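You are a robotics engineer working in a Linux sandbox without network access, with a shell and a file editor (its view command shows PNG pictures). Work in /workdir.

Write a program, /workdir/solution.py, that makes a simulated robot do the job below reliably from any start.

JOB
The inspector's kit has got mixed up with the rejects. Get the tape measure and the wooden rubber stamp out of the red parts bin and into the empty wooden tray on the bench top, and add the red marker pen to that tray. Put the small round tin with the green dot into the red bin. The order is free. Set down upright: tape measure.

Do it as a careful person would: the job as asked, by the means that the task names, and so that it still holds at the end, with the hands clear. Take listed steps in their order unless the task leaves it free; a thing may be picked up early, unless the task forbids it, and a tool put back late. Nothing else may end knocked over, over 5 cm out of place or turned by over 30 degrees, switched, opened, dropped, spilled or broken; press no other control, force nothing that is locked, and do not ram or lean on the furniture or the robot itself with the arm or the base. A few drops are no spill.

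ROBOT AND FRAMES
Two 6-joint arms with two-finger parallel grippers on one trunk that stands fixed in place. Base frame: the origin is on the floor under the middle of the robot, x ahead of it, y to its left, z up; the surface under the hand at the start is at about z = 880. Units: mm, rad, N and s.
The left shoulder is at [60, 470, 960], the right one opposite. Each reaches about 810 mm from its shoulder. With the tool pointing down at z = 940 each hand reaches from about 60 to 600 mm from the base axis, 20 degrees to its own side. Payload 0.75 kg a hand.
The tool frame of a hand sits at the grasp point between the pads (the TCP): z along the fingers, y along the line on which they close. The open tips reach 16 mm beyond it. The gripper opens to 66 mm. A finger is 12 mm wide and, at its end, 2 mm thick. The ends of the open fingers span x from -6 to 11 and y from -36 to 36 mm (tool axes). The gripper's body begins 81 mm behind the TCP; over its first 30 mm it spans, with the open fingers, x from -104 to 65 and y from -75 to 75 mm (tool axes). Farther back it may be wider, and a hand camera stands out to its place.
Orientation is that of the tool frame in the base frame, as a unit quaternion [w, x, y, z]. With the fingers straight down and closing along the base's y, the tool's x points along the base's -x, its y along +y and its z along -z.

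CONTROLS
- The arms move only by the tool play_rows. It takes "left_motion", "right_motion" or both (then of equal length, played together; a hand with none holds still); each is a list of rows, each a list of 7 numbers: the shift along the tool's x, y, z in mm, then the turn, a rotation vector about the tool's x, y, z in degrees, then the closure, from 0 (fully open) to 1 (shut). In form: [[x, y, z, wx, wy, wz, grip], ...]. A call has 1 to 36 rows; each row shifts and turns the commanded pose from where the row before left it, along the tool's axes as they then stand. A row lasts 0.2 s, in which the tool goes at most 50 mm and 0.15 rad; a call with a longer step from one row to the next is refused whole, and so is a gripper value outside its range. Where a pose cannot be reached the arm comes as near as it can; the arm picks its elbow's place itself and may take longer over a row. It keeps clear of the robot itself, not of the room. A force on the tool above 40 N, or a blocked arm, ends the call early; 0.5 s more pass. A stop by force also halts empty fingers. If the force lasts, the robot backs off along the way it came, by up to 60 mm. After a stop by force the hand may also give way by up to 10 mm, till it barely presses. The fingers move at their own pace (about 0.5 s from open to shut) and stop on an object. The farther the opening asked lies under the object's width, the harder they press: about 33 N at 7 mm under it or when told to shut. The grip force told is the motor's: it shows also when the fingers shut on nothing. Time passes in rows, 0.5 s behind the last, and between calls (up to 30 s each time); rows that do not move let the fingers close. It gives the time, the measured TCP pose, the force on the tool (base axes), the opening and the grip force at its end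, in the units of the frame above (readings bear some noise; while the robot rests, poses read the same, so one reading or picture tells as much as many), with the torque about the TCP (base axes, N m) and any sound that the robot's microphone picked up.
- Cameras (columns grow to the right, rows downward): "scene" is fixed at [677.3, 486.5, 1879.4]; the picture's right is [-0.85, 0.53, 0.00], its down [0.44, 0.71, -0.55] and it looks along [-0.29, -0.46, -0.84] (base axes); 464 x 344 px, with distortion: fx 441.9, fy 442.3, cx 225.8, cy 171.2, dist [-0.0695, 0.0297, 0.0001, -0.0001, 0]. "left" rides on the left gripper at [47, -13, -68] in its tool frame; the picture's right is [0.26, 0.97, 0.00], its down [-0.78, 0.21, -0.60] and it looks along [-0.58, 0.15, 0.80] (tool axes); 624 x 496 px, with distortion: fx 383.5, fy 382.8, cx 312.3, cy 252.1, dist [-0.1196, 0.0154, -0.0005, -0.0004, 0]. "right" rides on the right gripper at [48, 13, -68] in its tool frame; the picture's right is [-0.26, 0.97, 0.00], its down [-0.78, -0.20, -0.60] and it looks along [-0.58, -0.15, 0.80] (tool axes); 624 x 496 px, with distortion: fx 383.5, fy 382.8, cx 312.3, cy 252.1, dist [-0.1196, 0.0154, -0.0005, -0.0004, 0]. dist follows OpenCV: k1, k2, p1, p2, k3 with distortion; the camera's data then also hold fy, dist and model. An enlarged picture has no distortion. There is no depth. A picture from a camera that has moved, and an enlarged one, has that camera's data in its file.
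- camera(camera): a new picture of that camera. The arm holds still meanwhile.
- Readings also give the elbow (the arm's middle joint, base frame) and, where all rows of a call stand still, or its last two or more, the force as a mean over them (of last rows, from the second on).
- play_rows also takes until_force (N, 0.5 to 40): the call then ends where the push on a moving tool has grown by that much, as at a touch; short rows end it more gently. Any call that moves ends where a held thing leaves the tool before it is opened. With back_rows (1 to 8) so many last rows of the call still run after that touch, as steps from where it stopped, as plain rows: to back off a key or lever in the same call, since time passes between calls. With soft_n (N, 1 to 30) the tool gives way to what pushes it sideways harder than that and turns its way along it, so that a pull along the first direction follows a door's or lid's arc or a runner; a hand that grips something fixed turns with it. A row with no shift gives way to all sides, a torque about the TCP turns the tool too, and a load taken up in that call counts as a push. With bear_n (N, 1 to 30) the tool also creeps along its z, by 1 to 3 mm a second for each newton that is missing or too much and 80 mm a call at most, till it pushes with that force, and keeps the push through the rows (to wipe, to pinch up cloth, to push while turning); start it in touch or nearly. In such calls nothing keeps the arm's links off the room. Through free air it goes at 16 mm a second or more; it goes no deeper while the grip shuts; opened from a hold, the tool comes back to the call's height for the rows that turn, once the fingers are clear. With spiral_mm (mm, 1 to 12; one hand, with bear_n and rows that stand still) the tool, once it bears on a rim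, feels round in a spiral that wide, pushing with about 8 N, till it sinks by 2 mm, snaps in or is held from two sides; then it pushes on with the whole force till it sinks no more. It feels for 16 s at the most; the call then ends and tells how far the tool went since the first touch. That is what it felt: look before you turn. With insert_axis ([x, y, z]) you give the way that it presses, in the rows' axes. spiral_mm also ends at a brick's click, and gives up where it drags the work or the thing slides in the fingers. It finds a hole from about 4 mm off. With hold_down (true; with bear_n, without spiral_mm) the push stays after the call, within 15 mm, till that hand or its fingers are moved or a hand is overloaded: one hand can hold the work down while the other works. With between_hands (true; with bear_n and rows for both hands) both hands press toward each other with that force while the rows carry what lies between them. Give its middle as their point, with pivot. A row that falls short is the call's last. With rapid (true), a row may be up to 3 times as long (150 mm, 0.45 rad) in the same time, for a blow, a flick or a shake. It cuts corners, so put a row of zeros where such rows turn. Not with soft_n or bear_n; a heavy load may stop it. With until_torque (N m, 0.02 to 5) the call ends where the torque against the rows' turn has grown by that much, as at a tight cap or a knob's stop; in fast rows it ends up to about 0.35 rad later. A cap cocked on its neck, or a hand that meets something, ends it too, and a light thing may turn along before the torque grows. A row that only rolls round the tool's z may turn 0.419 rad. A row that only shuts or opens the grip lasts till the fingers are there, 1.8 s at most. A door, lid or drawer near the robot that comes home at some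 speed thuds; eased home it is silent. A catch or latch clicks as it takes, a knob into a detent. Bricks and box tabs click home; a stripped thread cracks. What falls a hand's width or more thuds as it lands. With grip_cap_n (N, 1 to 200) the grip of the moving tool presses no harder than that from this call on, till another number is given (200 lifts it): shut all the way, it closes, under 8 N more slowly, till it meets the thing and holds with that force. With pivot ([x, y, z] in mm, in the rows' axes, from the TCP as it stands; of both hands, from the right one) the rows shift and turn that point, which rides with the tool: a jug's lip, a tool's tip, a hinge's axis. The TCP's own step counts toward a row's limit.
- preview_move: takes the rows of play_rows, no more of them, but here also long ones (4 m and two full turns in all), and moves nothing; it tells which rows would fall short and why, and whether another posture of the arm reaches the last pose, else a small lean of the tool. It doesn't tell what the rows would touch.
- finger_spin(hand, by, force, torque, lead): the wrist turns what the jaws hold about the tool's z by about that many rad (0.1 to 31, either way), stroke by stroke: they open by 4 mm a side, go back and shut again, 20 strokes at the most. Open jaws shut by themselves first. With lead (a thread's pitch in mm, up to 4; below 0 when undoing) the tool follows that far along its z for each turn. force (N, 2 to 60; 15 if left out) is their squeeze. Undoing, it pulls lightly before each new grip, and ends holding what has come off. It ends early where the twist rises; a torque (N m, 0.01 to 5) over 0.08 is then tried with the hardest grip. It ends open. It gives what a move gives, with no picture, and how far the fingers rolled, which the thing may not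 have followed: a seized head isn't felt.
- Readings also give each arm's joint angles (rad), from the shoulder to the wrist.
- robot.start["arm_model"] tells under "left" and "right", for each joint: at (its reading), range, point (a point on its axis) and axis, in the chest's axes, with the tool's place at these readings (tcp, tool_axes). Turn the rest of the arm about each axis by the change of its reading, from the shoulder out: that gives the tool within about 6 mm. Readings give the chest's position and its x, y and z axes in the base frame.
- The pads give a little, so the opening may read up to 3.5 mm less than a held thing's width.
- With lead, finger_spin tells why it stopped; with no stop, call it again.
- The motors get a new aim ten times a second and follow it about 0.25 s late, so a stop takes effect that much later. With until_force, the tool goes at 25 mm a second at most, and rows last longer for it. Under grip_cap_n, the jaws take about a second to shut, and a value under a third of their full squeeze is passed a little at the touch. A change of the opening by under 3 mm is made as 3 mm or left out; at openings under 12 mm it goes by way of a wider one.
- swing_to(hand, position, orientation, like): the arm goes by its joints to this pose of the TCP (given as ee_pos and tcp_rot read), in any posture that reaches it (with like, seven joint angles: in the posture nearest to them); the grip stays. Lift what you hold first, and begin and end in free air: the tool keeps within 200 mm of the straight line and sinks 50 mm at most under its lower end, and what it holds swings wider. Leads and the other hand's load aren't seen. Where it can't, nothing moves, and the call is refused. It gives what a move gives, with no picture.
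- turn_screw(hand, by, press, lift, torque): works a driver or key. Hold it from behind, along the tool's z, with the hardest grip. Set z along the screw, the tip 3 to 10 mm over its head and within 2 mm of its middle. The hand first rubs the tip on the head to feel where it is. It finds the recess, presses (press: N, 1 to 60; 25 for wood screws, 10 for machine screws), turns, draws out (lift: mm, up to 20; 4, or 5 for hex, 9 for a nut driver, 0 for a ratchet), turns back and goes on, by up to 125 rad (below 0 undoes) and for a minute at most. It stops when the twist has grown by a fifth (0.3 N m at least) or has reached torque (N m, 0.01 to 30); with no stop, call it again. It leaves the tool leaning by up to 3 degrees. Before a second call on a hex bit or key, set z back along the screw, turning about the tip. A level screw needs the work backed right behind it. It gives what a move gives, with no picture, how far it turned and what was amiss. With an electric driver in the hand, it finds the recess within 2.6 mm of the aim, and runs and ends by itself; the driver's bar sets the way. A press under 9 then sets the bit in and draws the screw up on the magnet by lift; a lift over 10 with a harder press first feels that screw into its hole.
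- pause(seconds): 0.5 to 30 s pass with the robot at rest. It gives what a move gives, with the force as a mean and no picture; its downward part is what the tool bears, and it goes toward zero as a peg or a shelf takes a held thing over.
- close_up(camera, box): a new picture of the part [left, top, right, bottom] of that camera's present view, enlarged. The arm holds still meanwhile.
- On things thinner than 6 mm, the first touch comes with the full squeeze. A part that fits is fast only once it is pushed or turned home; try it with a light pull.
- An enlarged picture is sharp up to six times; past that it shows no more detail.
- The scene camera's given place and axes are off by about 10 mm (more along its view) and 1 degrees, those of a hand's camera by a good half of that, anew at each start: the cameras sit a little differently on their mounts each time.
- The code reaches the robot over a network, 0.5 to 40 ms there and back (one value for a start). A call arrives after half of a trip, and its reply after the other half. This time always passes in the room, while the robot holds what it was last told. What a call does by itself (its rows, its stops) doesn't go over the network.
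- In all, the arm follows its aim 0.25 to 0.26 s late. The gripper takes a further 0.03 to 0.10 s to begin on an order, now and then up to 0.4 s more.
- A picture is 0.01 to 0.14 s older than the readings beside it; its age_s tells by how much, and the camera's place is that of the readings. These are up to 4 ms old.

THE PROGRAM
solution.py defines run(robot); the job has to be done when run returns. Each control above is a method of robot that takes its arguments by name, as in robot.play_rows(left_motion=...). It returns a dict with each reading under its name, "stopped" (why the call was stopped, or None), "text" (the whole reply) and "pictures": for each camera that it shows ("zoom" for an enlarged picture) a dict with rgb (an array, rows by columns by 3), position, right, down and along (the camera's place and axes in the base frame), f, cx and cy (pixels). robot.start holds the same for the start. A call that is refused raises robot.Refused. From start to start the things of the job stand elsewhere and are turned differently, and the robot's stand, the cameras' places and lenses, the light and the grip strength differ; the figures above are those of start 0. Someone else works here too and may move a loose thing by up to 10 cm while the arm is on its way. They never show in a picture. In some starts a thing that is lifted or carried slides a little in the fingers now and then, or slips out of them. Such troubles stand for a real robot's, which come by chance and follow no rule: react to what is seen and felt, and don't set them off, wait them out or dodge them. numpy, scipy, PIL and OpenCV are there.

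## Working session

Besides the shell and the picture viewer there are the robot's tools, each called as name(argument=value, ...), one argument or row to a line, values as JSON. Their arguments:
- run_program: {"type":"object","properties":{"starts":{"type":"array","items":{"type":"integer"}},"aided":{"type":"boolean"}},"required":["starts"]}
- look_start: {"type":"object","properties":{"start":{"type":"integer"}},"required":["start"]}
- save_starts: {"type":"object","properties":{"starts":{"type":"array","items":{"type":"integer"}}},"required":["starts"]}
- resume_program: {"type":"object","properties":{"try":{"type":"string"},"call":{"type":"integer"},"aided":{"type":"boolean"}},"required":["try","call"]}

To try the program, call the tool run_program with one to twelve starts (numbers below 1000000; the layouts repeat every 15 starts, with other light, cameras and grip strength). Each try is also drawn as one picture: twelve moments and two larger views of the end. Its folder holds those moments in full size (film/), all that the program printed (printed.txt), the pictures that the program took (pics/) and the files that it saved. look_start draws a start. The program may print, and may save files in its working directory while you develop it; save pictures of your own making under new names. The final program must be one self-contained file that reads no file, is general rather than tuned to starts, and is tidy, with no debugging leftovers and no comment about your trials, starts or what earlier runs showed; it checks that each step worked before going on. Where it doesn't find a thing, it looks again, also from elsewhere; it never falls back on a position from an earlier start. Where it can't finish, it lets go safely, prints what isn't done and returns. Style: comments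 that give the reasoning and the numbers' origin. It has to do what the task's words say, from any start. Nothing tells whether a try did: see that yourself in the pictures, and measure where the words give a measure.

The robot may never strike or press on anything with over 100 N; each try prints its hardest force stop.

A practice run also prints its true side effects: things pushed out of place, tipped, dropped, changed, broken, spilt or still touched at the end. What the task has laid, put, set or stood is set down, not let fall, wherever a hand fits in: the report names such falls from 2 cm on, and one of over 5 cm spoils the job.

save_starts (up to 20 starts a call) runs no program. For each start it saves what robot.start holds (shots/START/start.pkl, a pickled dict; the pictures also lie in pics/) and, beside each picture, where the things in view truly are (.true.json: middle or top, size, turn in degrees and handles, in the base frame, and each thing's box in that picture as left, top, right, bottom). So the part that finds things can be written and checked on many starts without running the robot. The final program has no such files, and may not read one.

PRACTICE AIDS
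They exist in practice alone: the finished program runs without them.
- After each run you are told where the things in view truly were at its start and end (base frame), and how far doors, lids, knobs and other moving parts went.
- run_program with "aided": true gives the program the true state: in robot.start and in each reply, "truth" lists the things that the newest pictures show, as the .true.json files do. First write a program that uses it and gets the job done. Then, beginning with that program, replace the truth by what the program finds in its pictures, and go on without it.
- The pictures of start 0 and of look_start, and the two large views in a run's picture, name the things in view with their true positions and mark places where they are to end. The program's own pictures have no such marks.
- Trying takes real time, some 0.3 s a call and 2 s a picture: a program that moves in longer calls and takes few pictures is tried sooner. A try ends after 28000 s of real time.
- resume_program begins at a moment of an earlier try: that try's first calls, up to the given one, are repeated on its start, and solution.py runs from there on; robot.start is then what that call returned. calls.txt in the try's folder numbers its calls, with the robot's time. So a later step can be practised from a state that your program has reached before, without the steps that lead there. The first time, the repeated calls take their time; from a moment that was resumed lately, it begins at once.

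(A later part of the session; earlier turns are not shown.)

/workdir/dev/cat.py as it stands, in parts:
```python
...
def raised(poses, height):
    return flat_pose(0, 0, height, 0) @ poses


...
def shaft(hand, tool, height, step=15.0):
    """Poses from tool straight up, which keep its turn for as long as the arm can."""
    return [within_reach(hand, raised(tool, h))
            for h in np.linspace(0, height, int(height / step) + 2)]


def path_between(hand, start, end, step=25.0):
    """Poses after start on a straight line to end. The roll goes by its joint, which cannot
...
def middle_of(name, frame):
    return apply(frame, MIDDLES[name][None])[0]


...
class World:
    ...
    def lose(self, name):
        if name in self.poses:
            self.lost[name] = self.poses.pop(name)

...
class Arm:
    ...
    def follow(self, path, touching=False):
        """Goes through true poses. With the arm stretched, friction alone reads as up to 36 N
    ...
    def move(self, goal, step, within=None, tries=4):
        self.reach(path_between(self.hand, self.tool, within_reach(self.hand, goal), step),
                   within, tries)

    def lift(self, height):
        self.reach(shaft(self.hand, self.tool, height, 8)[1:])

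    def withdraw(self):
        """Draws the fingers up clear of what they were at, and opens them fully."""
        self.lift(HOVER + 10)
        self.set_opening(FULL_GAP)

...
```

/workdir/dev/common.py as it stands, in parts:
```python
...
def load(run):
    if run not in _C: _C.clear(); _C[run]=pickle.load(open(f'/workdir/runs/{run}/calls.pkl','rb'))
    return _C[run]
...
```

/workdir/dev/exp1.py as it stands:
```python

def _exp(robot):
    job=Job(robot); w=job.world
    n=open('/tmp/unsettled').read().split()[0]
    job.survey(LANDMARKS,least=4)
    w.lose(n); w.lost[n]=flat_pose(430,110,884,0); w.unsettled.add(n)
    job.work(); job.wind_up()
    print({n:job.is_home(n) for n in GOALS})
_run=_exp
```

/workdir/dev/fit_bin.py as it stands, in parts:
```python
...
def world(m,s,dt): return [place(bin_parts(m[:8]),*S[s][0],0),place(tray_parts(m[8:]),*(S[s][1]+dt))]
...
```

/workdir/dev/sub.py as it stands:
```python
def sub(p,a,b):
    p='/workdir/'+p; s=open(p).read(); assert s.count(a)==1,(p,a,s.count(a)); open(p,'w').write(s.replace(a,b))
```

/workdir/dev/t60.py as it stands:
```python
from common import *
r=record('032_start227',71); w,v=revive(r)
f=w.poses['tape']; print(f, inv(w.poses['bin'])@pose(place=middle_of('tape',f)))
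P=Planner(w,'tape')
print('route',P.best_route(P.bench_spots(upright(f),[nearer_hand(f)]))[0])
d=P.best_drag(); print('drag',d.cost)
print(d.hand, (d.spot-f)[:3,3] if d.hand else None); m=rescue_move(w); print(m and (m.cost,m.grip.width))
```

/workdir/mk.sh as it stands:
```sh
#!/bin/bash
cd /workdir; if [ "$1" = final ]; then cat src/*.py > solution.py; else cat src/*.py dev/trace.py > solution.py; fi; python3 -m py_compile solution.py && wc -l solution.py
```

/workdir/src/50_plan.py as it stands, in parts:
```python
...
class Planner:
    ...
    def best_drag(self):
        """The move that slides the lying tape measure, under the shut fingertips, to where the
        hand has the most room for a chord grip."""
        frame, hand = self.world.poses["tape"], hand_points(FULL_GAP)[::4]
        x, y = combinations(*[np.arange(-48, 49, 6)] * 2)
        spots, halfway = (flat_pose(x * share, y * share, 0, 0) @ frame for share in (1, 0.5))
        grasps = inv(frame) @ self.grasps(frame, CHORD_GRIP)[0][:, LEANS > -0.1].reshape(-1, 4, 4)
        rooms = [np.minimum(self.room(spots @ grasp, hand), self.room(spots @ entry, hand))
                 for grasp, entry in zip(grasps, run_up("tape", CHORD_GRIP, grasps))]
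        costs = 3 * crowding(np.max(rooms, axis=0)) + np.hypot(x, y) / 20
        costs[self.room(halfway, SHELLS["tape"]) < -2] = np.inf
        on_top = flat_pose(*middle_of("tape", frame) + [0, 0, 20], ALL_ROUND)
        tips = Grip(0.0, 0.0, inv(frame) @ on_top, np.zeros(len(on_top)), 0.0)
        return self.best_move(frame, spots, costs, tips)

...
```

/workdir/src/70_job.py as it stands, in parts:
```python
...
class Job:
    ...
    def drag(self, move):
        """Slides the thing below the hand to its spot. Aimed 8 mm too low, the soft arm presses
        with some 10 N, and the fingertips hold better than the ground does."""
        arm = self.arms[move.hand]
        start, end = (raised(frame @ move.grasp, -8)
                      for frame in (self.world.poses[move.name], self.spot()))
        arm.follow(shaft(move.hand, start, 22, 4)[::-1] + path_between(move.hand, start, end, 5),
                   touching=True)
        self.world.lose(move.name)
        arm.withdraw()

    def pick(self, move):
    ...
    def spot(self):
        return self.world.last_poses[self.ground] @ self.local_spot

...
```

resume_program(
  try="027_start227",
  call=55,
  aided=true,
)

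```text
start 227: the program ran to its end; ended at 745 s after 318 calls; force stops 3, the hardest at 40 N; side effects: none; picture: runs/033_start227/film.png
truly, at the start (base frame, mm): tape measure middle [380.0, 120.0, 917.0], turned -90.0 degrees; wooden tray top [395.0, -69.0, 884.0], turned 76.0 degrees; rubber stamp middle [465.0, 120.0, 923.0], turned -90.0 degrees; marker pen middle [305.0, -327.0, 889.0], turned -4.0 degrees; green-dot desiccant tin middle [329.0, 369.0, 887.0], turned -78.0 degrees; reject bin top [420.0, 120.0, 884.0], turned -90.0 degrees; reject bin middle [420.0, 120.0, 942.0], turned -90.0 degrees; brass cartridge middle [592.0, -510.0, 893.0], turned 3.0 degrees; empty wooden tray middle [395.0, -69.0, 893.0], turned 76.0 degrees; brass cartridge middle [614.0, -510.0, 893.0], turned 3.0 degrees; right bench drawer middle [399.0, -400.0, 752.0], slid to 0.0 (shut 0.0, open 360.0); brass cartridge middle [635.0, -510.0, 893.0], turned 3.0 degrees; brass cartridge middle [592.0, -250.0, 897.0], turned 3.0 degrees; brass cartridge middle [657.0, -510.0, 893.0], turned 3.0 degrees
truly, at the end (base frame, mm): tape measure middle [332.0, -36.0, 922.0], turned 4.0 degrees; wooden tray top [395.0, -75.0, 884.0], turned 78.0 degrees; rubber stamp middle [435.0, -50.0, 928.0], turned -16.0 degrees; marker pen middle [387.0, -95.0, 898.0], turned -11.0 degrees; green-dot desiccant tin middle [440.0, 75.0, 891.0], turned -68.0 degrees; reject bin top [447.0, 94.0, 884.0], turned -95.0 degrees; bench scale tare button middle [561.0, 420.0, 944.0], slid to -0.0 (shut 0.0, open 2.0); brass cartridge middle [592.0, -510.0, 893.0], turned 3.0 degrees; brass cartridge middle [614.0, -510.0, 893.0], turned 3.0 degrees; brass cartridge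 middle [635.0, -510.0, 893.0], turned 3.0 degrees; brass cartridge middle [592.0, -250.0, 897.0], turned 3.0 degrees; right bench drawer middle [399.0, -400.0, 752.0], slid to 0.0 (shut 0.0, open 360.0); brass cartridge middle [657.0, -510.0, 893.0], turned 3.0 degrees; metal frame middle [700.0, -250.0, 1045.0], turned -90.0 degrees; reject bin middle [447.0, 94.0, 942.0], turned -95.0 degrees; brass cartridge middle [635.0, -250.0, 897.0], turned 3.0 degrees
truly, parts that move: right bench drawer slides from 0 (shut) to 360 (open) mm: 0 at the start, 0 to 0 on the way, 0 at the end; bench scale tare button slides from 0 (shut) to 2 (open) mm: -0 at the start, -0 to -0 on the way, -0 at the end; left bench drawer slides from 0 (shut) to 360 (open) mm: 0 at the start, 0 to 0 on the way, 0 at the end
the tape measure slipped out of the fingers
the tape measure slipped out of the fingers
{'pen': True, 'tape': np.True_, 'stamp': True, 'tin': True}
```

```bash
cd /workdir && cut -c1-170 runs/033_start227/trace.txt | grep  "===\|TRUTH bin\|SETBACK\|TRUTH tape\|TEXT\|opening" | grep -v "held-model" | head -90
```

```text
[1]    TRUTH tape [342.0, 155.0, 900.0] -106.0 90 884.0
[1]    TRUTH bin [416.0, 122.0, 942.0] -90.0 0 880.0
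[31] === PICK tape left cost 19 z34 spot [403.9 103.1 901.5]
[32] opening left 0 -> 0.0 21.6
[37] opening left 0.0 -> 0.0 22.0
[39] === DRAG
[40]    TRUTH tape [379.0, 116.0, 900.0] -106.0 90 884.0
[40]    TRUTH bin [452.0, 82.0, 942.0] -91.0 0 880.0
[42]    TRUTH tape [377.0, 128.0, 900.0] -109.0 90 884.0
[42]    TRUTH bin [447.0, 94.0, 942.0] -95.0 0 880.0
[42] opening left 66.0 -> 65.9 0.0
[54] === PICK tape left cost 14 z34 spot [431.7  85.3 901.5]
[55] opening left 0 -> 0.0 22.2
[60] opening left 0.0 -> 0.0 22.0
[62] === DRAG
[63]    TRUTH tape [403.0, 100.0, 900.0] -106.0 90 884.0
[65] opening left 66.0 -> 65.9 0.1
[68] === PICK tape left cost 12 z29 spot [359.4 265.4 897.5]
[75] opening left 66.0 -> 65.9 0.0
[79]    TRUTH tape [401.0, 102.0, 900.0] -105.0 90 884.0
[80]    TRUTH tape [401.0, 102.0, 900.0] -104.0 90 884.0
[82]    TRUTH tape [401.0, 103.0, 900.0] -104.0 90 884.0
[82] opening left 0 -> 65.1 28.3
[83] === PUT left
[102] opening left 66.0 -> 65.9 0.1
[103]    TRUTH tape [333.0, 260.0, 896.0] -83.0 90 880.0
[105] opening left 66.0 -> 65.9 0.1
[106] === PICK tape left cost 7 z50 spot [340.4 263.1 880. ]
[113] opening left 66.0 -> 65.9 0.1
[117]    TRUTH tape [334.0, 262.0, 896.0] -82.0 90 880.0
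[120]    TRUTH tape [334.0, 261.0, 896.0] -81.0 90 880.0
[120] opening left 0 -> 63.5 27.9
[121] SETBACK reach the tape measure slipped out of the fingers
[122] opening left 16.0 -> 15.9 0.1
[124] opening left 66.0 -> 65.6 0.1
[127] === PICK tape left cost 13 z50 spot [293.9 290.2 880. ]
[132] opening left 66.0 -> 65.6 0.1
[135]    TRUTH tape [337.0, 264.0, 896.0] -81.0 90 880.0
[138]    TRUTH tape [337.0, 263.0, 896.0] -81.0 90 880.0
[138] opening left 0 -> 62.4 27.9
[139] SETBACK reach the tape measure slipped out of the fingers
[140] opening left 16.0 -> 15.9 0.0
[142] opening left 66.0 -> 65.9 0.0
[145] === PICK tape left cost 19 z51 spot [340.6 262.8 880. ]
[149] opening left 66.0 -> 65.9 0.0
[152]    TRUTH tape [350.0, 267.0, 896.0] -87.0 90 880.0
[155]    TRUTH tape [350.0, 266.0, 896.0] -87.0 90 880.0
[155] opening left 0 -> 63.7 28.1
[156] === PUT left
[171]    TRUTH tape [346.0, 264.0, 913.0] -25.0 1 880.0
[171] opening left 66.0 -> 65.9 0.0
[174] opening left 66.0 -> 65.9 0.0
[175] === PICK tape left cost 5 z35 spot [329.6 -39.9 889. ]
[179] opening left 58.0 -> 58.1 0.2
[183]    TRUTH tape [345.0, 264.0, 913.0] -26.0 1 880.0
[183] opening left 0 -> 31.6 28.0
[184] === PUT left
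[191]    TRUTH tape [333.0, -39.0, 969.0] 3.0 1 934.0
[202]    TRUTH tape [332.0, -36.0, 922.0] 4.0 0 889.0
[202] opening left 48.0 -> 47.5 0.0
[205] opening left 66.0 -> 65.6 0.0
[206] === PICK stamp left cost 8 z46 spot [290.1  96.3 880. ]
[213] opening left 50.0 -> 49.7 0.1
[217] opening left 0 -> 24.8 28.4
[218] === PUT left
[234] opening left 41.5 -> 41.6 0.1
[236] opening left 66.0 -> 65.6 0.1
[237] === PICK stamp right cost 4 z46 spot [425.6 -51.5 889. ]
[251] opening right 50.0 -> 49.7 0.0
[255] opening right 0 -> 24.6 28.4
[256] === PUT right
[275] opening right 41.5 -> 41.6 0.1
[277] opening right 66.0 -> 65.6 0.1
[278] === PICK tin left cost 4 z7 spot [434.3  76.6 884. ]
[285] opening left 66.0 -> 65.6 0.1
[289] opening left 0 -> 50.5 28.0
[290] === PUT left
[304] opening left 66.0 -> 65.3 0.0
[306] opening left 66.0 -> 65.6 0.1
[316] === END
```

View /workdir/runs/033_start227/film.png

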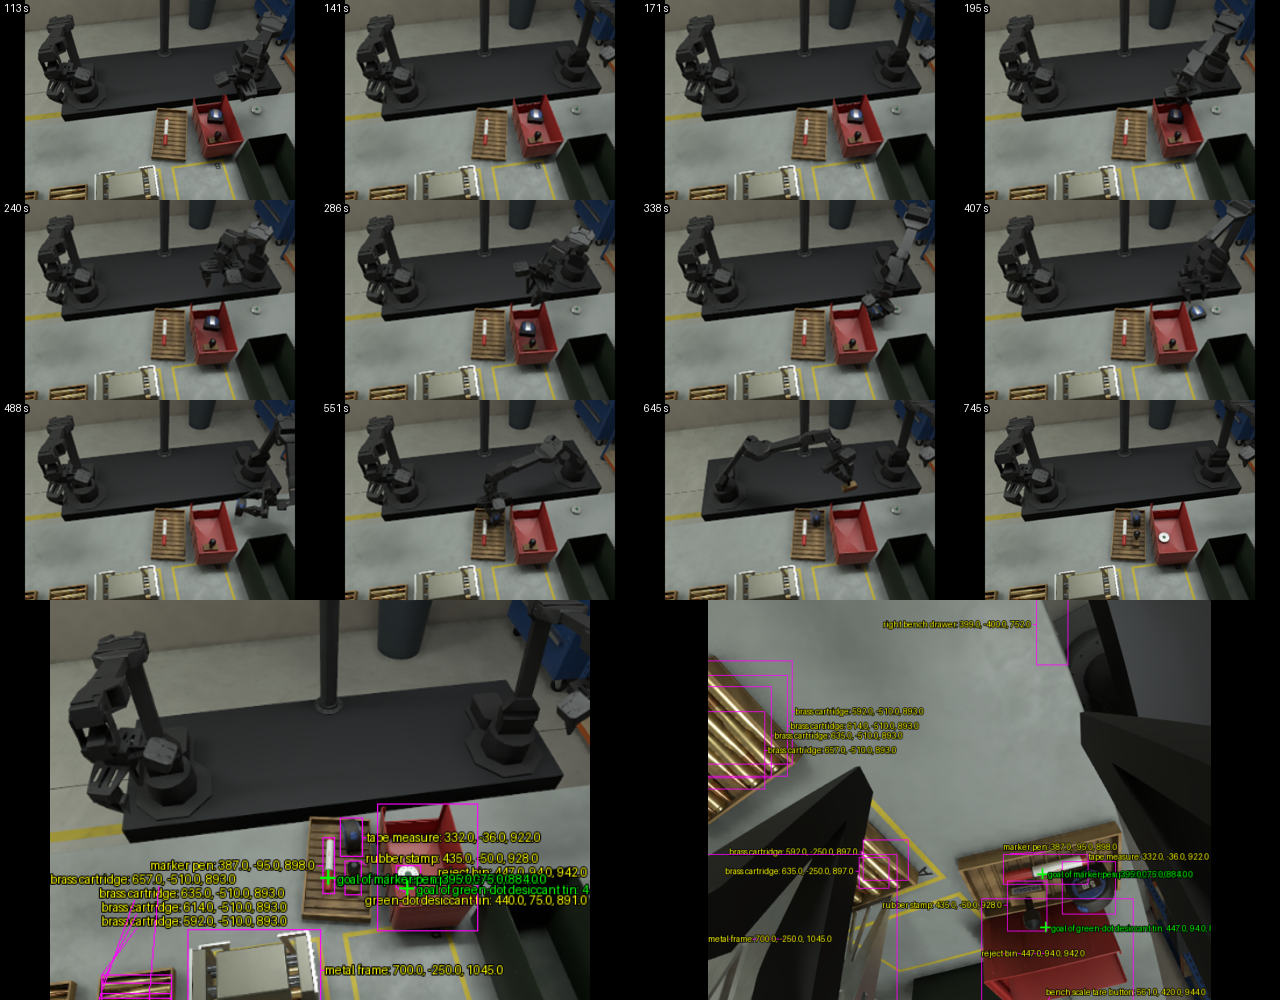

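```bash
cd /workdir && cut -c1-190 runs/033_start227/trace.txt | awk -F'[][]' '($2>=32 && $2<=44)||($2>=58 && $2<=66)' | grep -v "sight\|missing"; cd dev; python3 - <<'EOF'
from common import *
C=load('033_start227'); n=0
for k,kw,r in C:
    if k=='world': continue
    n+=1
    if n in (38,39,40,41,42,61,62,63,64): print(n,k,len(kw.get('left_motion',[])),np.round(r['left_ee_pos']),r['left_contact_force'],r['stopped'],r['text'][:0])
EOF
```

```text
[32] opening left 0 -> 0.0 21.6
[33] move left [ 331.7  154.3 1135. ] yaw180 lean-0 side-0 err [-0.5  0.1  0.9] 0.2deg calls 1 gap 0.0 F [ 15. -19.  14.]
[35] move left [331.7 154.3 987.5] yaw180 lean0 side0 err [ 0.5  0.5 -2.3] 0.1deg calls 2 gap 0.0 F [ 13. -15.   3.]
[36] look left [332.2 154.8 985.2] yaw180 lean0 side-0 gap 0.0 n=1 med=0.00 bin [410.8 120.7] -0 tray [390. -70.] -14
[37] opening left 0.0 -> 0.0 22.0
[39] move left [332.7 154.4 946.5] yaw-179 lean0 side0 err [-0.6 -0.2  0.5] 0.2deg calls 2 gap 0.0 F [ 2. -2.  6.]
[39] === DRAG
[40]    TRUTH tape [379.0, 116.0, 900.0] -106.0 90 884.0
[40]    TRUTH stamp [498.0, 81.0, 923.0] -91.0 0 884.0
[40]    TRUTH pen [386.0, -96.0, 898.0] -11.0 0 889.0
[40]    TRUTH bin [452.0, 82.0, 942.0] -91.0 0 880.0
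[40]    TRUTH tray [395.0, -75.0, 893.0] 78.0 0 880.0
[41] move left [370.4 115.2 998.9] yaw-180 lean-1 side1 err [ 0.8  2.9 -4.1] 0.6deg calls 1 gap 0.0 F [-2.  2. -9.]
[42]    TRUTH tape [377.0, 128.0, 900.0] -109.0 90 884.0
[42]    TRUTH stamp [493.0, 89.0, 923.0] -95.0 0 884.0
[42]    TRUTH bin [447.0, 94.0, 942.0] -95.0 0 880.0
[42] opening left 66.0 -> 65.9 0.0
[43] move left [ 371.1  117.7 1135. ] yaw180 lean-2 side2 err [-0.3 -0.2  1.5] 0.5deg calls 1 gap 65.9 F [-17.  20. -18.]
[44] move left [ 289.1  165.9 1135. ] yaw0 lean0 side0 err [-1.1 -2.4 -0.6] 0.5deg calls 1 gap 65.9 F [ 13. -17.  12.]
[58] move left [370.3 130.9 987.5] yaw90 lean0 side0 err [-0.4  0.2 -2.6] 0.6deg calls 2 gap 0.0 F [ 17. -18.   4.]
[59] look left [369.9 130.9 984.8] yaw90 lean0 side1 gap 0.0 n=1 med=0.00 bin [442.2  92.7] -5 tray [389.6 -76.2] 168
[60] opening left 0.0 -> 0.0 22.0
[62] move left [373.3 129.9 946.5] yaw87 lean0 side0 err [-1.2 -0.4 -1. ] 0.3deg calls 2 gap 0.0 F [ 2. -4.  8.]
[62] === DRAG
[63]    TRUTH tape [403.0, 100.0, 900.0] -106.0 90 884.0
[64] move left [400.4 102.2 998.3] yaw90 lean-1 side-1 err [-0.6  1.4 -4.4] 0.6deg calls 1 gap 0.0 F [ -1.   2. -10.]
[65] opening left 66.0 -> 65.9 0.1
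[66] move left [ 400.1  103.4 1135. ] yaw90 lean-8 side-7 err [-1.3  1.7 -1.7] 0.5deg calls 1 gap 65.9 F [ -3.   3. -12.]
38 play_rows 2 [337. 154. 984.] [10.5, -11.6, 1.5] None 
39 play_rows 8 [337. 153. 947.] [2.3, -2.8, 6.9] None 
40 play_rows 2 [337. 153. 946.] [2.1, -2.1, 6.5] None 
41 play_rows 19 [375. 114. 933.] [-14.4, 17.7, 8.0] None 
42 play_rows 10 [376. 117. 994.] [-1.8, 1.9, -8.8] None 
61 play_rows 2 [373. 130. 984.] [11.2, -11.3, 1.7] None 
62 play_rows 8 [378. 128. 948.] [2.9, -3.6, 6.8] None 
63 play_rows 2 [376. 129. 944.] [2.5, -4.0, 7.7] None 
64 play_rows 16 [404. 102. 932.] [-16.8, 16.1, 4.3] None 
```

```bash
cd /workdir && PYTHONPATH=dev python3 - <<'EOF'
from sub import sub
sub('src/50_plan.py', '''        hand has the most room for a chord grip."""''', '''        hand has the most room for a chord grip. The tips are aimed 8 mm too low, so that the soft
        arm presses with some 10 N, and they hold better than the ground does."""''')
sub('src/50_plan.py', 'middle_of("tape", frame) + [0, 0, 20]', 'middle_of("tape", frame) + [0, 0, 12]')
sub('src/70_job.py', '''        """Slides the thing below the hand to its spot. Aimed 8 mm too low, the soft arm presses
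        with some 10 N, and the fingertips hold better than the ground does."""
        arm = self.arms[move.hand]
        start, end = (raised(frame @ move.grasp, -8)
                      for frame in (self.world.poses[move.name], self.spot()))
        arm.follow(shaft(move.hand, start, 22, 4)[::-1] + path_between(move.hand, start, end, 5),
                   touching=True)
        self.world.lose(move.name)
        arm.withdraw()
''', '''        """Slides the thing below the hand to its spot."""
        arm = self.arms[move.hand]
        start, end = (frame @ move.grasp for frame in (self.world.poses[move.name], self.spot()))
        arm.follow(shaft(move.hand, start, 14, 4)[::-1] + path_between(move.hand, start, end, 5),
                   touching=True)
        self.world.lose(move.name)
        arm.lift(45)  # the fingers are to open above the bin's walls
        arm.withdraw()
''')
EOF
cd dev && echo 'print(np.degrees(yaw_of(f@d.grasp)), (f@d.grasp)[:3,2])' >> t60.py && OMP_NUM_THREADS=1 python3 t60.py | tail -5 && OMP_NUM_THREADS=1 timeout 500 python3 t41.py bin 'range(24)' | cut -c1-150
```

```text
route inf
drag 46.83884948691459
left [ 42. -12.   0.]
(np.float64(46.83884948691459), 0.0)
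-90.00000000000001 [ 0.    0.17 -0.98]
0 rel[-56.   2.] top177 | tl DRAG>b c11 | tl ly>b c10 [16. 29.] l5/5 | tl up>b c8 [-0. 50.] l-20/70 | tl up>b c18 | tr up>t c7 | sl up>t c24 46s
1 rel[-22.  -6.] top21 | tl DRAG>b c5 | tl ly>b c4 [16. 29.] l10/10 | tl up>b c10 [-0. 51.] l-20/70 | sl up>t c5 | tl up>t c7 18s
2 rel[-14.  23.] top45 | tl ly>b c13 [16. 29.] l0/0 | tl up>b c6 [-0. 51.] l-25/65 | tl up>t c15 11s
3 rel[-57.  29.] top116 | tl DRAG>b c41 | tl ly>b c38 [ 0. 51.] l15/15 | tl up>b c6 [-0. 51.] l-25/65 | tl up>b c0 | tl up>t c14 | sl up>b c2 | sl up>
4 rel[-60.  11.] top139 | tl DRAG>b c41 | tl ly>b c37 [16. 29.] l5/5 | tl up>b c7 [-0. 51.] l-25/65 | tl up>t c6 | sl up>t c39 24s
5 rel[-66.  21.] top147 | tl DRAG>b c21 | tl ly>b c26 [16. 29.] l5/5 | tl up>b c5 [ 0. 50.] l-30/60 | tl up>t c6 | sl up>t c7 15s
6 rel[-21.  17.] top44 | tl DRAG>b c28 | sl up>t c23 | tl ly>b c14 [16. 29.] l0/0 | tl up>b c7 [-0. 51.] l-25/65 | tl up>t c20 20s
7 rel[-12.  -1.] top-12 | tl DRAG>b c7 | tl ly>b c5 [-16.  29.] l15/15 | tl up>b c9 [-0. 50.] l-20/70 | sl up>t c2 | tl up>t c2 16s
8 rel[-61.  10.] top147 | tl DRAG>b c26 | tl ly>b c11 [16. 29.] l15/15 | tl up>b c8 [-0. 51.] l-25/65 | sl up>t c6 | tl up>t c17 26s
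9 rel[-7. 10.] top6 | tl DRAG>b c12 | tl ly>b c5 [16. 29.] l10/10 | tl up>b c9 [-0. 50.] l-20/70 | tl up>t c4 | sl up>t c8 27s
10 rel[-59.  10.] top174 | tl DRAG>b c18 | tl ly>b c4 [16. 29.] l10/10 | tl up>b c7 [-0. 51.] l-25/65 | tl up>b c0 | tl up>t c14 | sl up>b c2 | sl up>
11 rel[-13.  13.] top34 | tl ly>b c25 [16. 29.] l0/0 | tl up>b c6 [-0. 51.] l-25/65 | tl up>b c19 | tr up>t c1 33s
12 rel[-59.  -2.] top-154 | tl DRAG>b c10 | tl ly>b c3 [-16.  29.] l15/15 | tl up>b c6 [-0. 51.] l-25/65 | tl up>b c0 | tl up>t c22 14s
13 rel[-23.   4.] top-9 | tl ly>b c37 [16. 29.] l5/5 | tl up>b c9 [-0. 50.] l-20/70 | tl up>t c7 | sl up>t c6 20s
14 rel[-71.   5.] top171 | tl DRAG>b c8 | tl ly>b c4 [16. 29.] l10/10 | tl up>b c6 [ 0. 51.] l-25/65 | tl up>b c17 | tr up>t c1 38s
15 rel[-64. -18.] top-160 | tl DRAG>b c8 | tl ly>b c4 [-16.  29.] l10/10 | tl up>b c8 [-0. 51.] l-20/70 | tl up>b c18 | tr up>t c7 | sl up>t c24 55s
16 rel[-57.   5.] top-164 | tl DRAG>b c4 | tl ly>b c4 [-16.  29.] l15/15 | tl up>b c8 [-0. 50.] l-20/70 | tl up>t c4 | sl up>t c5 17s
17 rel[-71. -17.] top-172 | tl DRAG>b c17 | tl ly>b c20 [16. 29.] l15/15 | tl up>b c6 [-0. 51.] l-25/65 | tl up>t c15 14s
18 rel[-61.   0.] top152 | tl DRAG>b c10 | tl ly>b c10 [16. 29.] l10/10 | tl up>b c6 [-0. 51.] l-25/65 | tl up>b c0 | tl up>t c14 | sl up>b c2 | sl up
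19 rel[-61. -16.] top-155 | tl DRAG>b c19 | tl ly>b c4 [-16.  29.] l10/10 | tl up>b c6 [ 0. 51.] l-25/65 | tl up>b c0 | tl up>t c9 | sl up>t c39 36s
20 rel[-56.  -6.] top-150 | tl DRAG>b c11 | tl ly>b c10 [-16.  29.] l10/10 | tl up>b c7 [ 0. 51.] l-25/65 | tl up>t c4 | sl up>t c16 19s
21 rel[-60.   3.] top-156 | tl DRAG>b c6 | tl ly>b c4 [-16.  29.] l15/15 | tl up>b c6 [-0. 51.] l-25/65 | tl up>t c18 | sl up>t c9 21s
22 rel[-55.   3.] top150 | tl DRAG>b c11 | tl ly>b c25 [16. 29.] l5/5 | tl up>b c16 [-0. 50.] l-20/70 | sl up>t c2 | tl up>t c2 25s
23 rel[-21. -21.] top5 | tl DRAG>b c7 | tl ly>b c5 [16. 29.] l20/20 | tl up>b c8 [-0. 50.] l-20/70 | sl up>t c6 | tl up>t c17 29s
```

```bash
cd /workdir && ./mk.sh && cat dev/exp1.py >> solution.py; echo tape > /tmp/unsettled
```

```text
1845 solution.py
```

resume_program(
  try="027_start227",
  call=55,
  aided=true,
)

```text
start 227: the program ran to its end; ended at 504 s after 218 calls; force stops 0; side effects: none; picture: runs/034_start227/film.png
truly, at the start (base frame, mm): tape measure middle [380.0, 120.0, 917.0], turned -90.0 degrees; wooden tray top [395.0, -69.0, 884.0], turned 76.0 degrees; rubber stamp middle [465.0, 120.0, 923.0], turned -90.0 degrees; marker pen middle [305.0, -327.0, 889.0], turned -4.0 degrees; green-dot desiccant tin middle [329.0, 369.0, 887.0], turned -78.0 degrees; reject bin top [420.0, 120.0, 884.0], turned -90.0 degrees; reject bin middle [420.0, 120.0, 942.0], turned -90.0 degrees; brass cartridge middle [592.0, -510.0, 893.0], turned 3.0 degrees; empty wooden tray middle [395.0, -69.0, 893.0], turned 76.0 degrees; brass cartridge middle [614.0, -510.0, 893.0], turned 3.0 degrees; right bench drawer middle [399.0, -400.0, 752.0], slid to 0.0 (shut 0.0, open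 360.0); brass cartridge middle [635.0, -510.0, 893.0], turned 3.0 degrees; brass cartridge middle [592.0, -250.0, 897.0], turned 3.0 degrees; brass cartridge middle [657.0, -510.0, 893.0], turned 3.0 degrees
truly, at the end (base frame, mm): tape measure middle [418.0, -50.0, 922.0], turned 2.0 degrees; wooden tray top [395.0, -69.0, 884.0], turned 76.0 degrees; rubber stamp middle [337.0, -38.0, 928.0], turned 168.0 degrees; marker pen middle [386.0, -89.0, 898.0], turned -13.0 degrees; green-dot desiccant tin middle [423.0, 137.0, 891.0], turned -126.0 degrees; reject bin top [419.0, 120.0, 884.0], turned -90.0 degrees; bench scale tare button middle [561.0, 420.0, 944.0], slid to -0.0 (shut 0.0, open 2.0); brass cartridge middle [592.0, -510.0, 893.0], turned 3.0 degrees; brass cartridge middle [614.0, -510.0, 893.0], turned 3.0 degrees; reject bin middle [419.0, 120.0, 942.0], turned -90.0 degrees; left bench drawer middle [399.0, 500.0, 752.0], slid to 0.0 (shut 0.0, open 360.0); right bench drawer middle [399.0, -400.0, 752.0], slid to 0.0 (shut 0.0, open 360.0); brass cartridge middle [635.0, -510.0, 893.0], turned 3.0 degrees; brass cartridge middle [592.0, -250.0, 897.0], turned 3.0 degrees; brass cartridge middle [657.0, -510.0, 893.0], turned 3.0 degrees; metal frame middle [700.0, -250.0, 1045.0], turned -90.0 degrees
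truly, parts that move: right bench drawer slides from 0 (shut) to 360 (open) mm: 0 at the start, 0 to 0 on the way, 0 at the end; bench scale tare button slides from 0 (shut) to 2 (open) mm: -0 at the start, -0 to -0 on the way, -0 at the end; left bench drawer slides from 0 (shut) to 360 (open) mm: 0 at the start, 0 to 0 on the way, 0 at the end
{'pen': True, 'tape': np.True_, 'stamp': True, 'tin': True}
```

```bash
cd /workdir && ./mk.sh && cat dev/exp2.py >> solution.py && echo '[["tape","up",50],["stamp","up",60],["pen","across",120],["tin","across",90],["tape","up",130],["stamp","across",60]]' > /tmp/drops.json
```

```text
1845 solution.py
```

run_program(
  starts=[230,231,232,233,234,235],
  aided=true,
)

```text
start 230: the program ran to its end; ended at 619 s after 242 calls; force stops 0; side effects: none; picture: runs/035_start230/film.png
truly, at the start (base frame, mm): tape measure middle [430.0, 120.0, 917.0], turned -90.0 degrees; wooden tray top [418.0, -54.0, 884.0], turned 95.0 degrees; rubber stamp middle [515.0, 120.0, 923.0], turned -90.0 degrees; marker pen middle [497.0, -292.0, 889.0], turned -57.0 degrees; green-dot desiccant tin middle [374.0, 389.0, 887.0], turned -42.0 degrees; reject bin top [470.0, 120.0, 884.0], turned -90.0 degrees; reject bin middle [470.0, 120.0, 942.0], turned -90.0 degrees; empty wooden tray middle [418.0, -54.0, 893.0], turned 95.0 degrees; brass cartridge middle [642.0, -510.0, 893.0], turned 3.0 degrees; right bench drawer middle [449.0, -400.0, 752.0], slid to 0.0 (shut 0.0, open 360.0)
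truly, at the end (base frame, mm): tape measure middle [430.0, 120.0, 917.0], turned -90.0 degrees; wooden tray top [419.0, -54.0, 884.0], turned 95.0 degrees; rubber stamp middle [340.0, -38.0, 928.0], turned -146.0 degrees; marker pen middle [420.0, -76.0, 899.0], turned 5.0 degrees; green-dot desiccant tin middle [382.0, 364.0, 887.0], turned -26.0 degrees; reject bin top [470.0, 120.0, 884.0], turned -90.0 degrees; bench scale tare button middle [611.0, 420.0, 944.0], slid to -0.0 (shut 0.0, open 2.0); brass cartridge middle [642.0, -510.0, 893.0], turned 3.0 degrees; right bench drawer middle [449.0, -400.0, 752.0], slid to 0.0 (shut 0.0, open 360.0); left bench drawer middle [449.0, 500.0, 752.0], slid to 0.0 (shut 0.0, open 360.0); reject bin middle [470.0, 120.0, 942.0], turned -90.0 degrees; brass cartridge middle [664.0, -510.0, 893.0], turned 3.0 degrees; brass cartridge middle [642.0, -250.0, 897.0], turned 3.0 degrees; brass cartridge middle [685.0, -510.0, 893.0], turned 3.0 degrees
truly, parts that move: right bench drawer slides from 0 (shut) to 360 (open) mm: 0 at the start, 0 to 0 on the way, 0 at the end; bench scale tare button slides from 0 (shut) to 2 (open) mm: -0 at the start, -0 to -0 on the way, -0 at the end; left bench drawer slides from 0 (shut) to 360 (open) mm: 0 at the start, 0 to 0 on the way, 0 at the end
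the marker pen is not where it was
the tape measure lies otherwise than planned for
the tape measure lies otherwise than planned for
the tape measure lies otherwise than planned for
the tape measure lies otherwise than planned for
the tape measure lies otherwise than planned for
the tape measure lies otherwise than planned for
the tape measure lies otherwise than planned for
the rubber stamp lies otherwise than planned for
the tape measure lies otherwise than planned for
the tape measure lies otherwise than planned for
the tape measure lies otherwise than planned for
the tape measure lies otherwise than planned for
the tape measure lies otherwise than planned for
the rubber stamp lies otherwise than planned for
the rubber stamp lies otherwise than planned for
the rubber stamp lies otherwise than planned for
the rubber stamp lies otherwise than planned for
the rubber stamp lies otherwise than planned for
the rubber stamp lies otherwise than planned for
the rubber stamp lies otherwise than planned for
staged drop ['stamp', 'up', 60]
the rubber stamp slipped out of the fingers
the fingers missed the tin
Not done: the tape measure was not seen in its place in the tray.
Not done: the tin was not seen in its place in the bin.

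start 231: the program ran to its end; ended at 380 s after 202 calls; force stops 1, the hardest at 40 N; side effects: none; picture: runs/035_start231/film.png
truly, at the start (base frame, mm): tape measure middle [380.0, 70.0, 917.0], turned -90.0 degrees; wooden tray top [357.0, -126.0, 884.0], turned 77.0 degrees; rubber stamp middle [465.0, 70.0, 923.0], turned -90.0 degrees; marker pen middle [413.0, -321.0, 889.0], turned 81.0 degrees; green-dot desiccant tin middle [378.0, 352.0, 887.0], turned -130.0 degrees; reject bin middle [420.0, 70.0, 942.0], turned -90.0 degrees; empty wooden tray middle [357.0, -126.0, 893.0], turned 77.0 degrees; brass cartridge middle [592.0, -560.0, 893.0], turned 3.0 degrees; brass cartridge middle [614.0, -560.0, 893.0], turned 3.0 degrees; right bench drawer middle [399.0, -450.0, 752.0], slid to 0.0 (shut 0.0, open 360.0); brass cartridge middle [592.0, -300.0, 897.0], turned 3.0 degrees; metal frame middle [700.0, -300.0, 1045.0], turned -90.0 degrees; brass cartridge middle [635.0, -560.0, 893.0], turned 3.0 degrees; brass cartridge middle [614.0, -300.0, 897.0], turned 3.0 degrees
truly, at the end (base frame, mm): tape measure middle [368.0, -112.0, 922.0], turned -12.0 degrees; wooden tray top [357.0, -126.0, 884.0], turned 77.0 degrees; rubber stamp middle [285.0, -94.0, 928.0], turned -134.0 degrees; marker pen middle [365.0, -150.0, 898.0], turned 168.0 degrees; green-dot desiccant tin middle [408.0, 56.0, 891.0], turned 124.0 degrees; reject bin top [414.0, 72.0, 884.0], turned -90.0 degrees; bench scale tare button middle [561.0, 370.0, 944.0], slid to -0.0 (shut 0.0, open 2.0); brass cartridge middle [592.0, -560.0, 893.0], turned 3.0 degrees; brass cartridge middle [592.0, -300.0, 897.0], turned 3.0 degrees; brass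 cartridge middle [614.0, -560.0, 893.0], turned 3.0 degrees; right bench drawer middle [399.0, -450.0, 752.0], slid to 0.0 (shut 0.0, open 360.0); metal frame middle [700.0, -300.0, 1045.0], turned -90.0 degrees; left bench drawer middle [399.0, 450.0, 752.0], slid to 0.0 (shut 0.0, open 360.0); brass cartridge middle [614.0, -300.0, 897.0], turned 3.0 degrees; brass cartridge middle [635.0, -560.0, 893.0], turned 3.0 degrees; brass cartridge middle [635.0, -300.0, 897.0], turned 3.0 degrees
truly, parts that move: right bench drawer slides from 0 (shut) to 360 (open) mm: 0 at the start, 0 to 0 on the way, 0 at the end; bench scale tare button slides from 0 (shut) to 2 (open) mm: -0 at the start, -0 to -0 on the way, -0 at the end; left bench drawer slides from 0 (shut) to 360 (open) mm: 0 at the start, 0 to 0 on the way, 0 at the end
staged drop ['tape', 'up', 50]
the tape measure slipped out of the fingers

start 232: the program ran to its end; ended at 317 s after 172 calls; force stops 0; side effects: none; picture: runs/035_start232/film.png
truly, at the start (base frame, mm): tape measure middle [380.0, 170.0, 917.0], turned -90.0 degrees; wooden tray top [420.0, -30.0, 884.0], turned -90.0 degrees; rubber stamp middle [465.0, 170.0, 923.0], turned -90.0 degrees; marker pen middle [364.0, -209.0, 889.0], turned -143.0 degrees; green-dot desiccant tin middle [350.0, 334.0, 887.0], turned 89.0 degrees; reject bin top [420.0, 170.0, 884.0], turned -90.0 degrees; reject bin middle [420.0, 170.0, 942.0], turned -90.0 degrees; brass cartridge middle [592.0, -460.0, 893.0], turned 3.0 degrees; brass cartridge middle [614.0, -460.0, 893.0], turned 3.0 degrees; empty wooden tray middle [420.0, -30.0, 893.0], turned -90.0 degrees; brass cartridge middle [635.0, -460.0,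 893.0], turned 3.0 degrees; right bench drawer middle [399.0, -350.0, 752.0], slid to 0.0 (shut 0.0, open 360.0); brass cartridge middle [657.0, -460.0, 893.0], turned 3.0 degrees; brass cartridge middle [614.0, -660.0, 893.0], turned 3.0 degrees; brass cartridge middle [592.0, -660.0, 893.0], turned 3.0 degrees
truly, at the end (base frame, mm): tape measure middle [354.0, -3.0, 922.0], turned 2.0 degrees; wooden tray top [421.0, -29.0, 884.0], turned -90.0 degrees; rubber stamp middle [436.0, -2.0, 928.0], turned -155.0 degrees; marker pen middle [414.0, -52.0, 899.0], turned -179.0 degrees; green-dot desiccant tin middle [424.0, 152.0, 891.0], turned 118.0 degrees; reject bin top [417.0, 172.0, 884.0], turned -90.0 degrees; bench scale tare button middle [561.0, 470.0, 944.0], slid to -0.0 (shut 0.0, open 2.0); reject bin middle [417.0, 172.0, 942.0], turned -90.0 degrees; brass cartridge middle [592.0, -460.0, 893.0], turned 3.0 degrees; brass cartridge middle [614.0, -460.0, 893.0], turned 3.0 degrees; brass cartridge middle [635.0, -460.0, 893.0], turned 3.0 degrees; left bench drawer middle [399.0, 550.0, 752.0], slid to 0.0 (shut 0.0, open 360.0); right bench drawer middle [399.0, -350.0, 752.0], slid to 0.0 (shut 0.0, open 360.0); brass cartridge middle [657.0, -460.0, 893.0], turned 3.0 degrees; brass cartridge middle [614.0, -660.0, 893.0], turned 3.0 degrees; brass cartridge middle [592.0, -660.0, 893.0], turned 3.0 degrees
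truly, parts that move: right bench drawer slides from 0 (shut) to 360 (open) mm: 0 at the start, 0 to 0 on the way, 0 at the end; bench scale tare button slides from 0 (shut) to 2 (open) mm: -0 at the start, -0 to -0 on the way, -0 at the end; left bench drawer slides from 0 (shut) to 360 (open) mm: 0 at the start, 0 to 0 on the way, 0 at the end
the marker pen is not between the fingers
the marker pen is not where it was
staged drop ['pen', 'across', 120]
the marker pen slipped out of the fingers

start 233: the program ran to its end; ended at 364 s after 186 calls; force stops 0; side effects: none; picture: runs/035_start233/film.png
truly, at the start (base frame, mm): tape measure middle [380.0, 120.0, 917.0], turned -90.0 degrees; wooden tray top [420.0, -80.0, 884.0], turned -90.0 degrees; rubber stamp middle [465.0, 120.0, 923.0], turned -90.0 degrees; marker pen middle [473.0, -350.0, 889.0], turned -158.0 degrees; green-dot desiccant tin middle [472.0, 265.0, 887.0], turned -83.0 degrees; reject bin top [420.0, 120.0, 884.0], turned -90.0 degrees; bench scale tare button middle [561.0, 420.0, 944.0], slid to -0.0 (shut 0.0, open 2.0); brass cartridge middle [592.0, -510.0, 893.0], turned 3.0 degrees; brass cartridge middle [614.0, -510.0, 893.0], turned 3.0 degrees; left bench drawer middle [399.0, 500.0, 752.0], slid to 0.0 (shut 0.0, open 360.0); brass cartridge middle [635.0, -510.0, 893.0], turned 3.0 degrees; brass cartridge middle [592.0, -250.0, 897.0], turned 3.0 degrees; reject bin middle [420.0, 120.0, 942.0], turned -90.0 degrees; brass cartridge middle [657.0, -510.0, 893.0], turned 3.0 degrees
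truly, at the end (base frame, mm): tape measure middle [439.0, -35.0, 922.0], turned -1.0 degrees; wooden tray top [420.0, -80.0, 884.0], turned -90.0 degrees; rubber stamp middle [354.0, -34.0, 928.0], turned -178.0 degrees; marker pen middle [414.0, -102.0, 898.0], turned -180.0 degrees; green-dot desiccant tin middle [410.0, 89.0, 891.0], turned -158.0 degrees; reject bin top [420.0, 120.0, 884.0], turned -90.0 degrees; bench scale tare button middle [561.0, 420.0, 944.0], slid to -0.0 (shut 0.0, open 2.0); brass cartridge middle [592.0, -510.0, 893.0], turned 3.0 degrees; brass cartridge middle [614.0, -510.0, 893.0], turned 3.0 degrees; reject bin middle [420.0, 120.0, 942.0], turned -90.0 degrees; right bench drawer middle [399.0, -400.0, 752.0], slid to 0.0 (shut 0.0, open 360.0); brass cartridge middle [592.0, -250.0, 897.0], turned 3.0 degrees; left bench drawer middle [399.0, 500.0, 752.0], slid to 0.0 (shut 0.0, open 360.0); brass cartridge middle [635.0, -510.0, 893.0], turned 3.0 degrees; brass cartridge middle [657.0, -510.0, 893.0], turned 3.0 degrees; metal frame middle [700.0, -250.0, 1045.0], turned -90.0 degrees
truly, parts that move: bench scale tare button slides from 0 (shut) to 2 (open) mm: -0 at the start, -0 to -0 on the way, -0 at the end; left bench drawer slides from 0 (shut) to 360 (open) mm: 0 at the start, 0 to 0 on the way, 0 at the end; right bench drawer slides from 0 (shut) to 360 (open) mm: 0 at the start, 0 to 0 on the way, 0 at the end; can lid turns from 0 (shut) to 103 (open) degrees: 103 at the start, 103 to 103 on the way, 103 at the end
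staged drop ['tape', 'up', 130]
the tape measure slipped out of the fingers

start 234: the program ran to its end; ended at 373 s after 207 calls; force stops 18, the hardest at 40 N; side effects: none; picture: runs/035_start234/film.png
truly, at the start (base frame, mm): tape measure middle [380.0, 120.0, 917.0], turned -90.0 degrees; wooden tray top [420.0, -80.0, 884.0], turned -90.0 degrees; rubber stamp middle [465.0, 120.0, 923.0], turned -90.0 degrees; marker pen middle [355.0, -263.0, 889.0], turned -64.0 degrees; green-dot desiccant tin middle [315.0, 301.0, 887.0], turned -176.0 degrees; bench scale tare button middle [561.0, 420.0, 944.0], slid to -0.0 (shut 0.0, open 2.0); brass cartridge middle [592.0, -510.0, 893.0], turned 3.0 degrees; brass cartridge middle [614.0, -510.0, 893.0], turned 3.0 degrees; left bench drawer middle [399.0, 500.0, 752.0], slid to 0.0 (shut 0.0, open 360.0); right bench drawer middle [399.0, -400.0, 752.0], slid to 0.0 (shut 0.0, open 360.0); brass cartridge middle [635.0, -510.0, 893.0], turned 3.0 degrees; brass cartridge middle [592.0, -250.0, 897.0], turned 3.0 degrees; reject bin middle [420.0, 120.0, 942.0], turned -90.0 degrees; brass cartridge middle [657.0, -510.0, 893.0], turned 3.0 degrees
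truly, at the end (base frame, mm): tape measure middle [435.0, -57.0, 922.0], turned -15.0 degrees; wooden tray top [420.0, -80.0, 884.0], turned -90.0 degrees; rubber stamp middle [349.0, -36.0, 928.0], turned -178.0 degrees; marker pen middle [414.0, -105.0, 898.0], turned 0.0 degrees; green-dot desiccant tin middle [416.0, 104.0, 891.0], turned -161.0 degrees; reject bin top [420.0, 120.0, 884.0], turned -90.0 degrees; bench scale tare button middle [561.0, 420.0, 944.0], slid to -0.0 (shut 0.0, open 2.0); brass cartridge middle [592.0, -510.0, 893.0], turned 3.0 degrees; brass cartridge middle [614.0, -510.0, 893.0], turned 3.0 degrees; reject bin middle [420.0, 120.0, 942.0], turned -90.0 degrees; right bench drawer middle [399.0, -400.0, 752.0], slid to 0.0 (shut 0.0, open 360.0); brass cartridge middle [635.0, -510.0, 893.0], turned 3.0 degrees; left bench drawer middle [399.0, 500.0, 752.0], slid to 0.0 (shut 0.0, open 360.0); brass cartridge middle [592.0, -250.0, 897.0], turned 3.0 degrees; brass cartridge middle [657.0, -510.0, 893.0], turned 3.0 degrees; metal frame middle [700.0, -250.0, 1045.0], turned -90.0 degrees
truly, parts that move: bench scale tare button slides from 0 (shut) to 2 (open) mm: -0 at the start, -0 to -0 on the way, -0 at the end; left bench drawer slides from 0 (shut) to 360 (open) mm: 0 at the start, 0 to 0 on the way, 0 at the end; right bench drawer slides from 0 (shut) to 360 (open) mm: 0 at the start, 0 to 0 on the way, 0 at the end
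staged drop ['stamp', 'across', 60]
the tin slipped out of the fingers

start 235: the program ran to its end; ended at 436 s after 234 calls; force stops 0; side effects: none; picture: runs/035_start235/film.png
truly, at the start (base frame, mm): tape measure middle [380.0, 70.0, 917.0], turned -90.0 degrees; wooden tray top [420.0, -130.0, 884.0], turned -90.0 degrees; rubber stamp middle [465.0, 70.0, 923.0], turned -90.0 degrees; marker pen middle [363.0, -269.0, 889.0], turned -179.0 degrees; green-dot desiccant tin middle [369.0, 200.0, 887.0], turned -163.0 degrees; empty wooden tray middle [420.0, -130.0, 893.0], turned -90.0 degrees; bench scale tare button middle [561.0, 370.0, 944.0], slid to -0.0 (shut 0.0, open 2.0); reject bin middle [420.0, 70.0, 942.0], turned -90.0 degrees; left bench drawer middle [399.0, 450.0, 752.0], slid to 0.0 (shut 0.0, open 360.0)
truly, at the end (base frame, mm): tape measure middle [354.0, -101.0, 922.0], turned 2.0 degrees; wooden tray top [418.0, -130.0, 884.0], turned -90.0 degrees; rubber stamp middle [437.0, -94.0, 928.0], turned -10.0 degrees; marker pen middle [415.0, -150.0, 898.0], turned -180.0 degrees; green-dot desiccant tin middle [414.0, 47.0, 891.0], turned 87.0 degrees; reject bin top [418.0, 69.0, 884.0], turned -90.0 degrees; bench scale tare button middle [561.0, 370.0, 944.0], slid to -0.0 (shut 0.0, open 2.0); brass cartridge middle [592.0, -560.0, 893.0], turned 3.0 degrees; brass cartridge middle [592.0, -300.0, 897.0], turned 3.0 degrees; brass cartridge middle [614.0, -560.0, 893.0], turned 3.0 degrees; left bench drawer middle [399.0, 450.0, 752.0], slid to 0.0 (shut 0.0, open 360.0); right bench drawer middle [399.0, -450.0, 752.0], slid to 0.0 (shut 0.0, open 360.0); metal frame middle [700.0,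 -300.0, 1045.0], turned -90.0 degrees; brass cartridge middle [635.0, -560.0, 893.0], turned 3.0 degrees; brass cartridge middle [614.0, -300.0, 897.0], turned 3.0 degrees; empty wooden tray middle [418.0, -130.0, 893.0], turned -90.0 degrees
truly, parts that move: bench scale tare button slides from 0 (shut) to 2 (open) mm: -0 at the start, -0 to -0 on the way, -0 at the end; left bench drawer slides from 0 (shut) to 360 (open) mm: 0 at the start, 0 to 0 on the way, 0 at the end; right bench drawer slides from 0 (shut) to 360 (open) mm: 0 at the start, 0 to 0 on the way, 0 at the end
staged drop ['tin', 'across', 90]
the tin slipped out of the fingers
```

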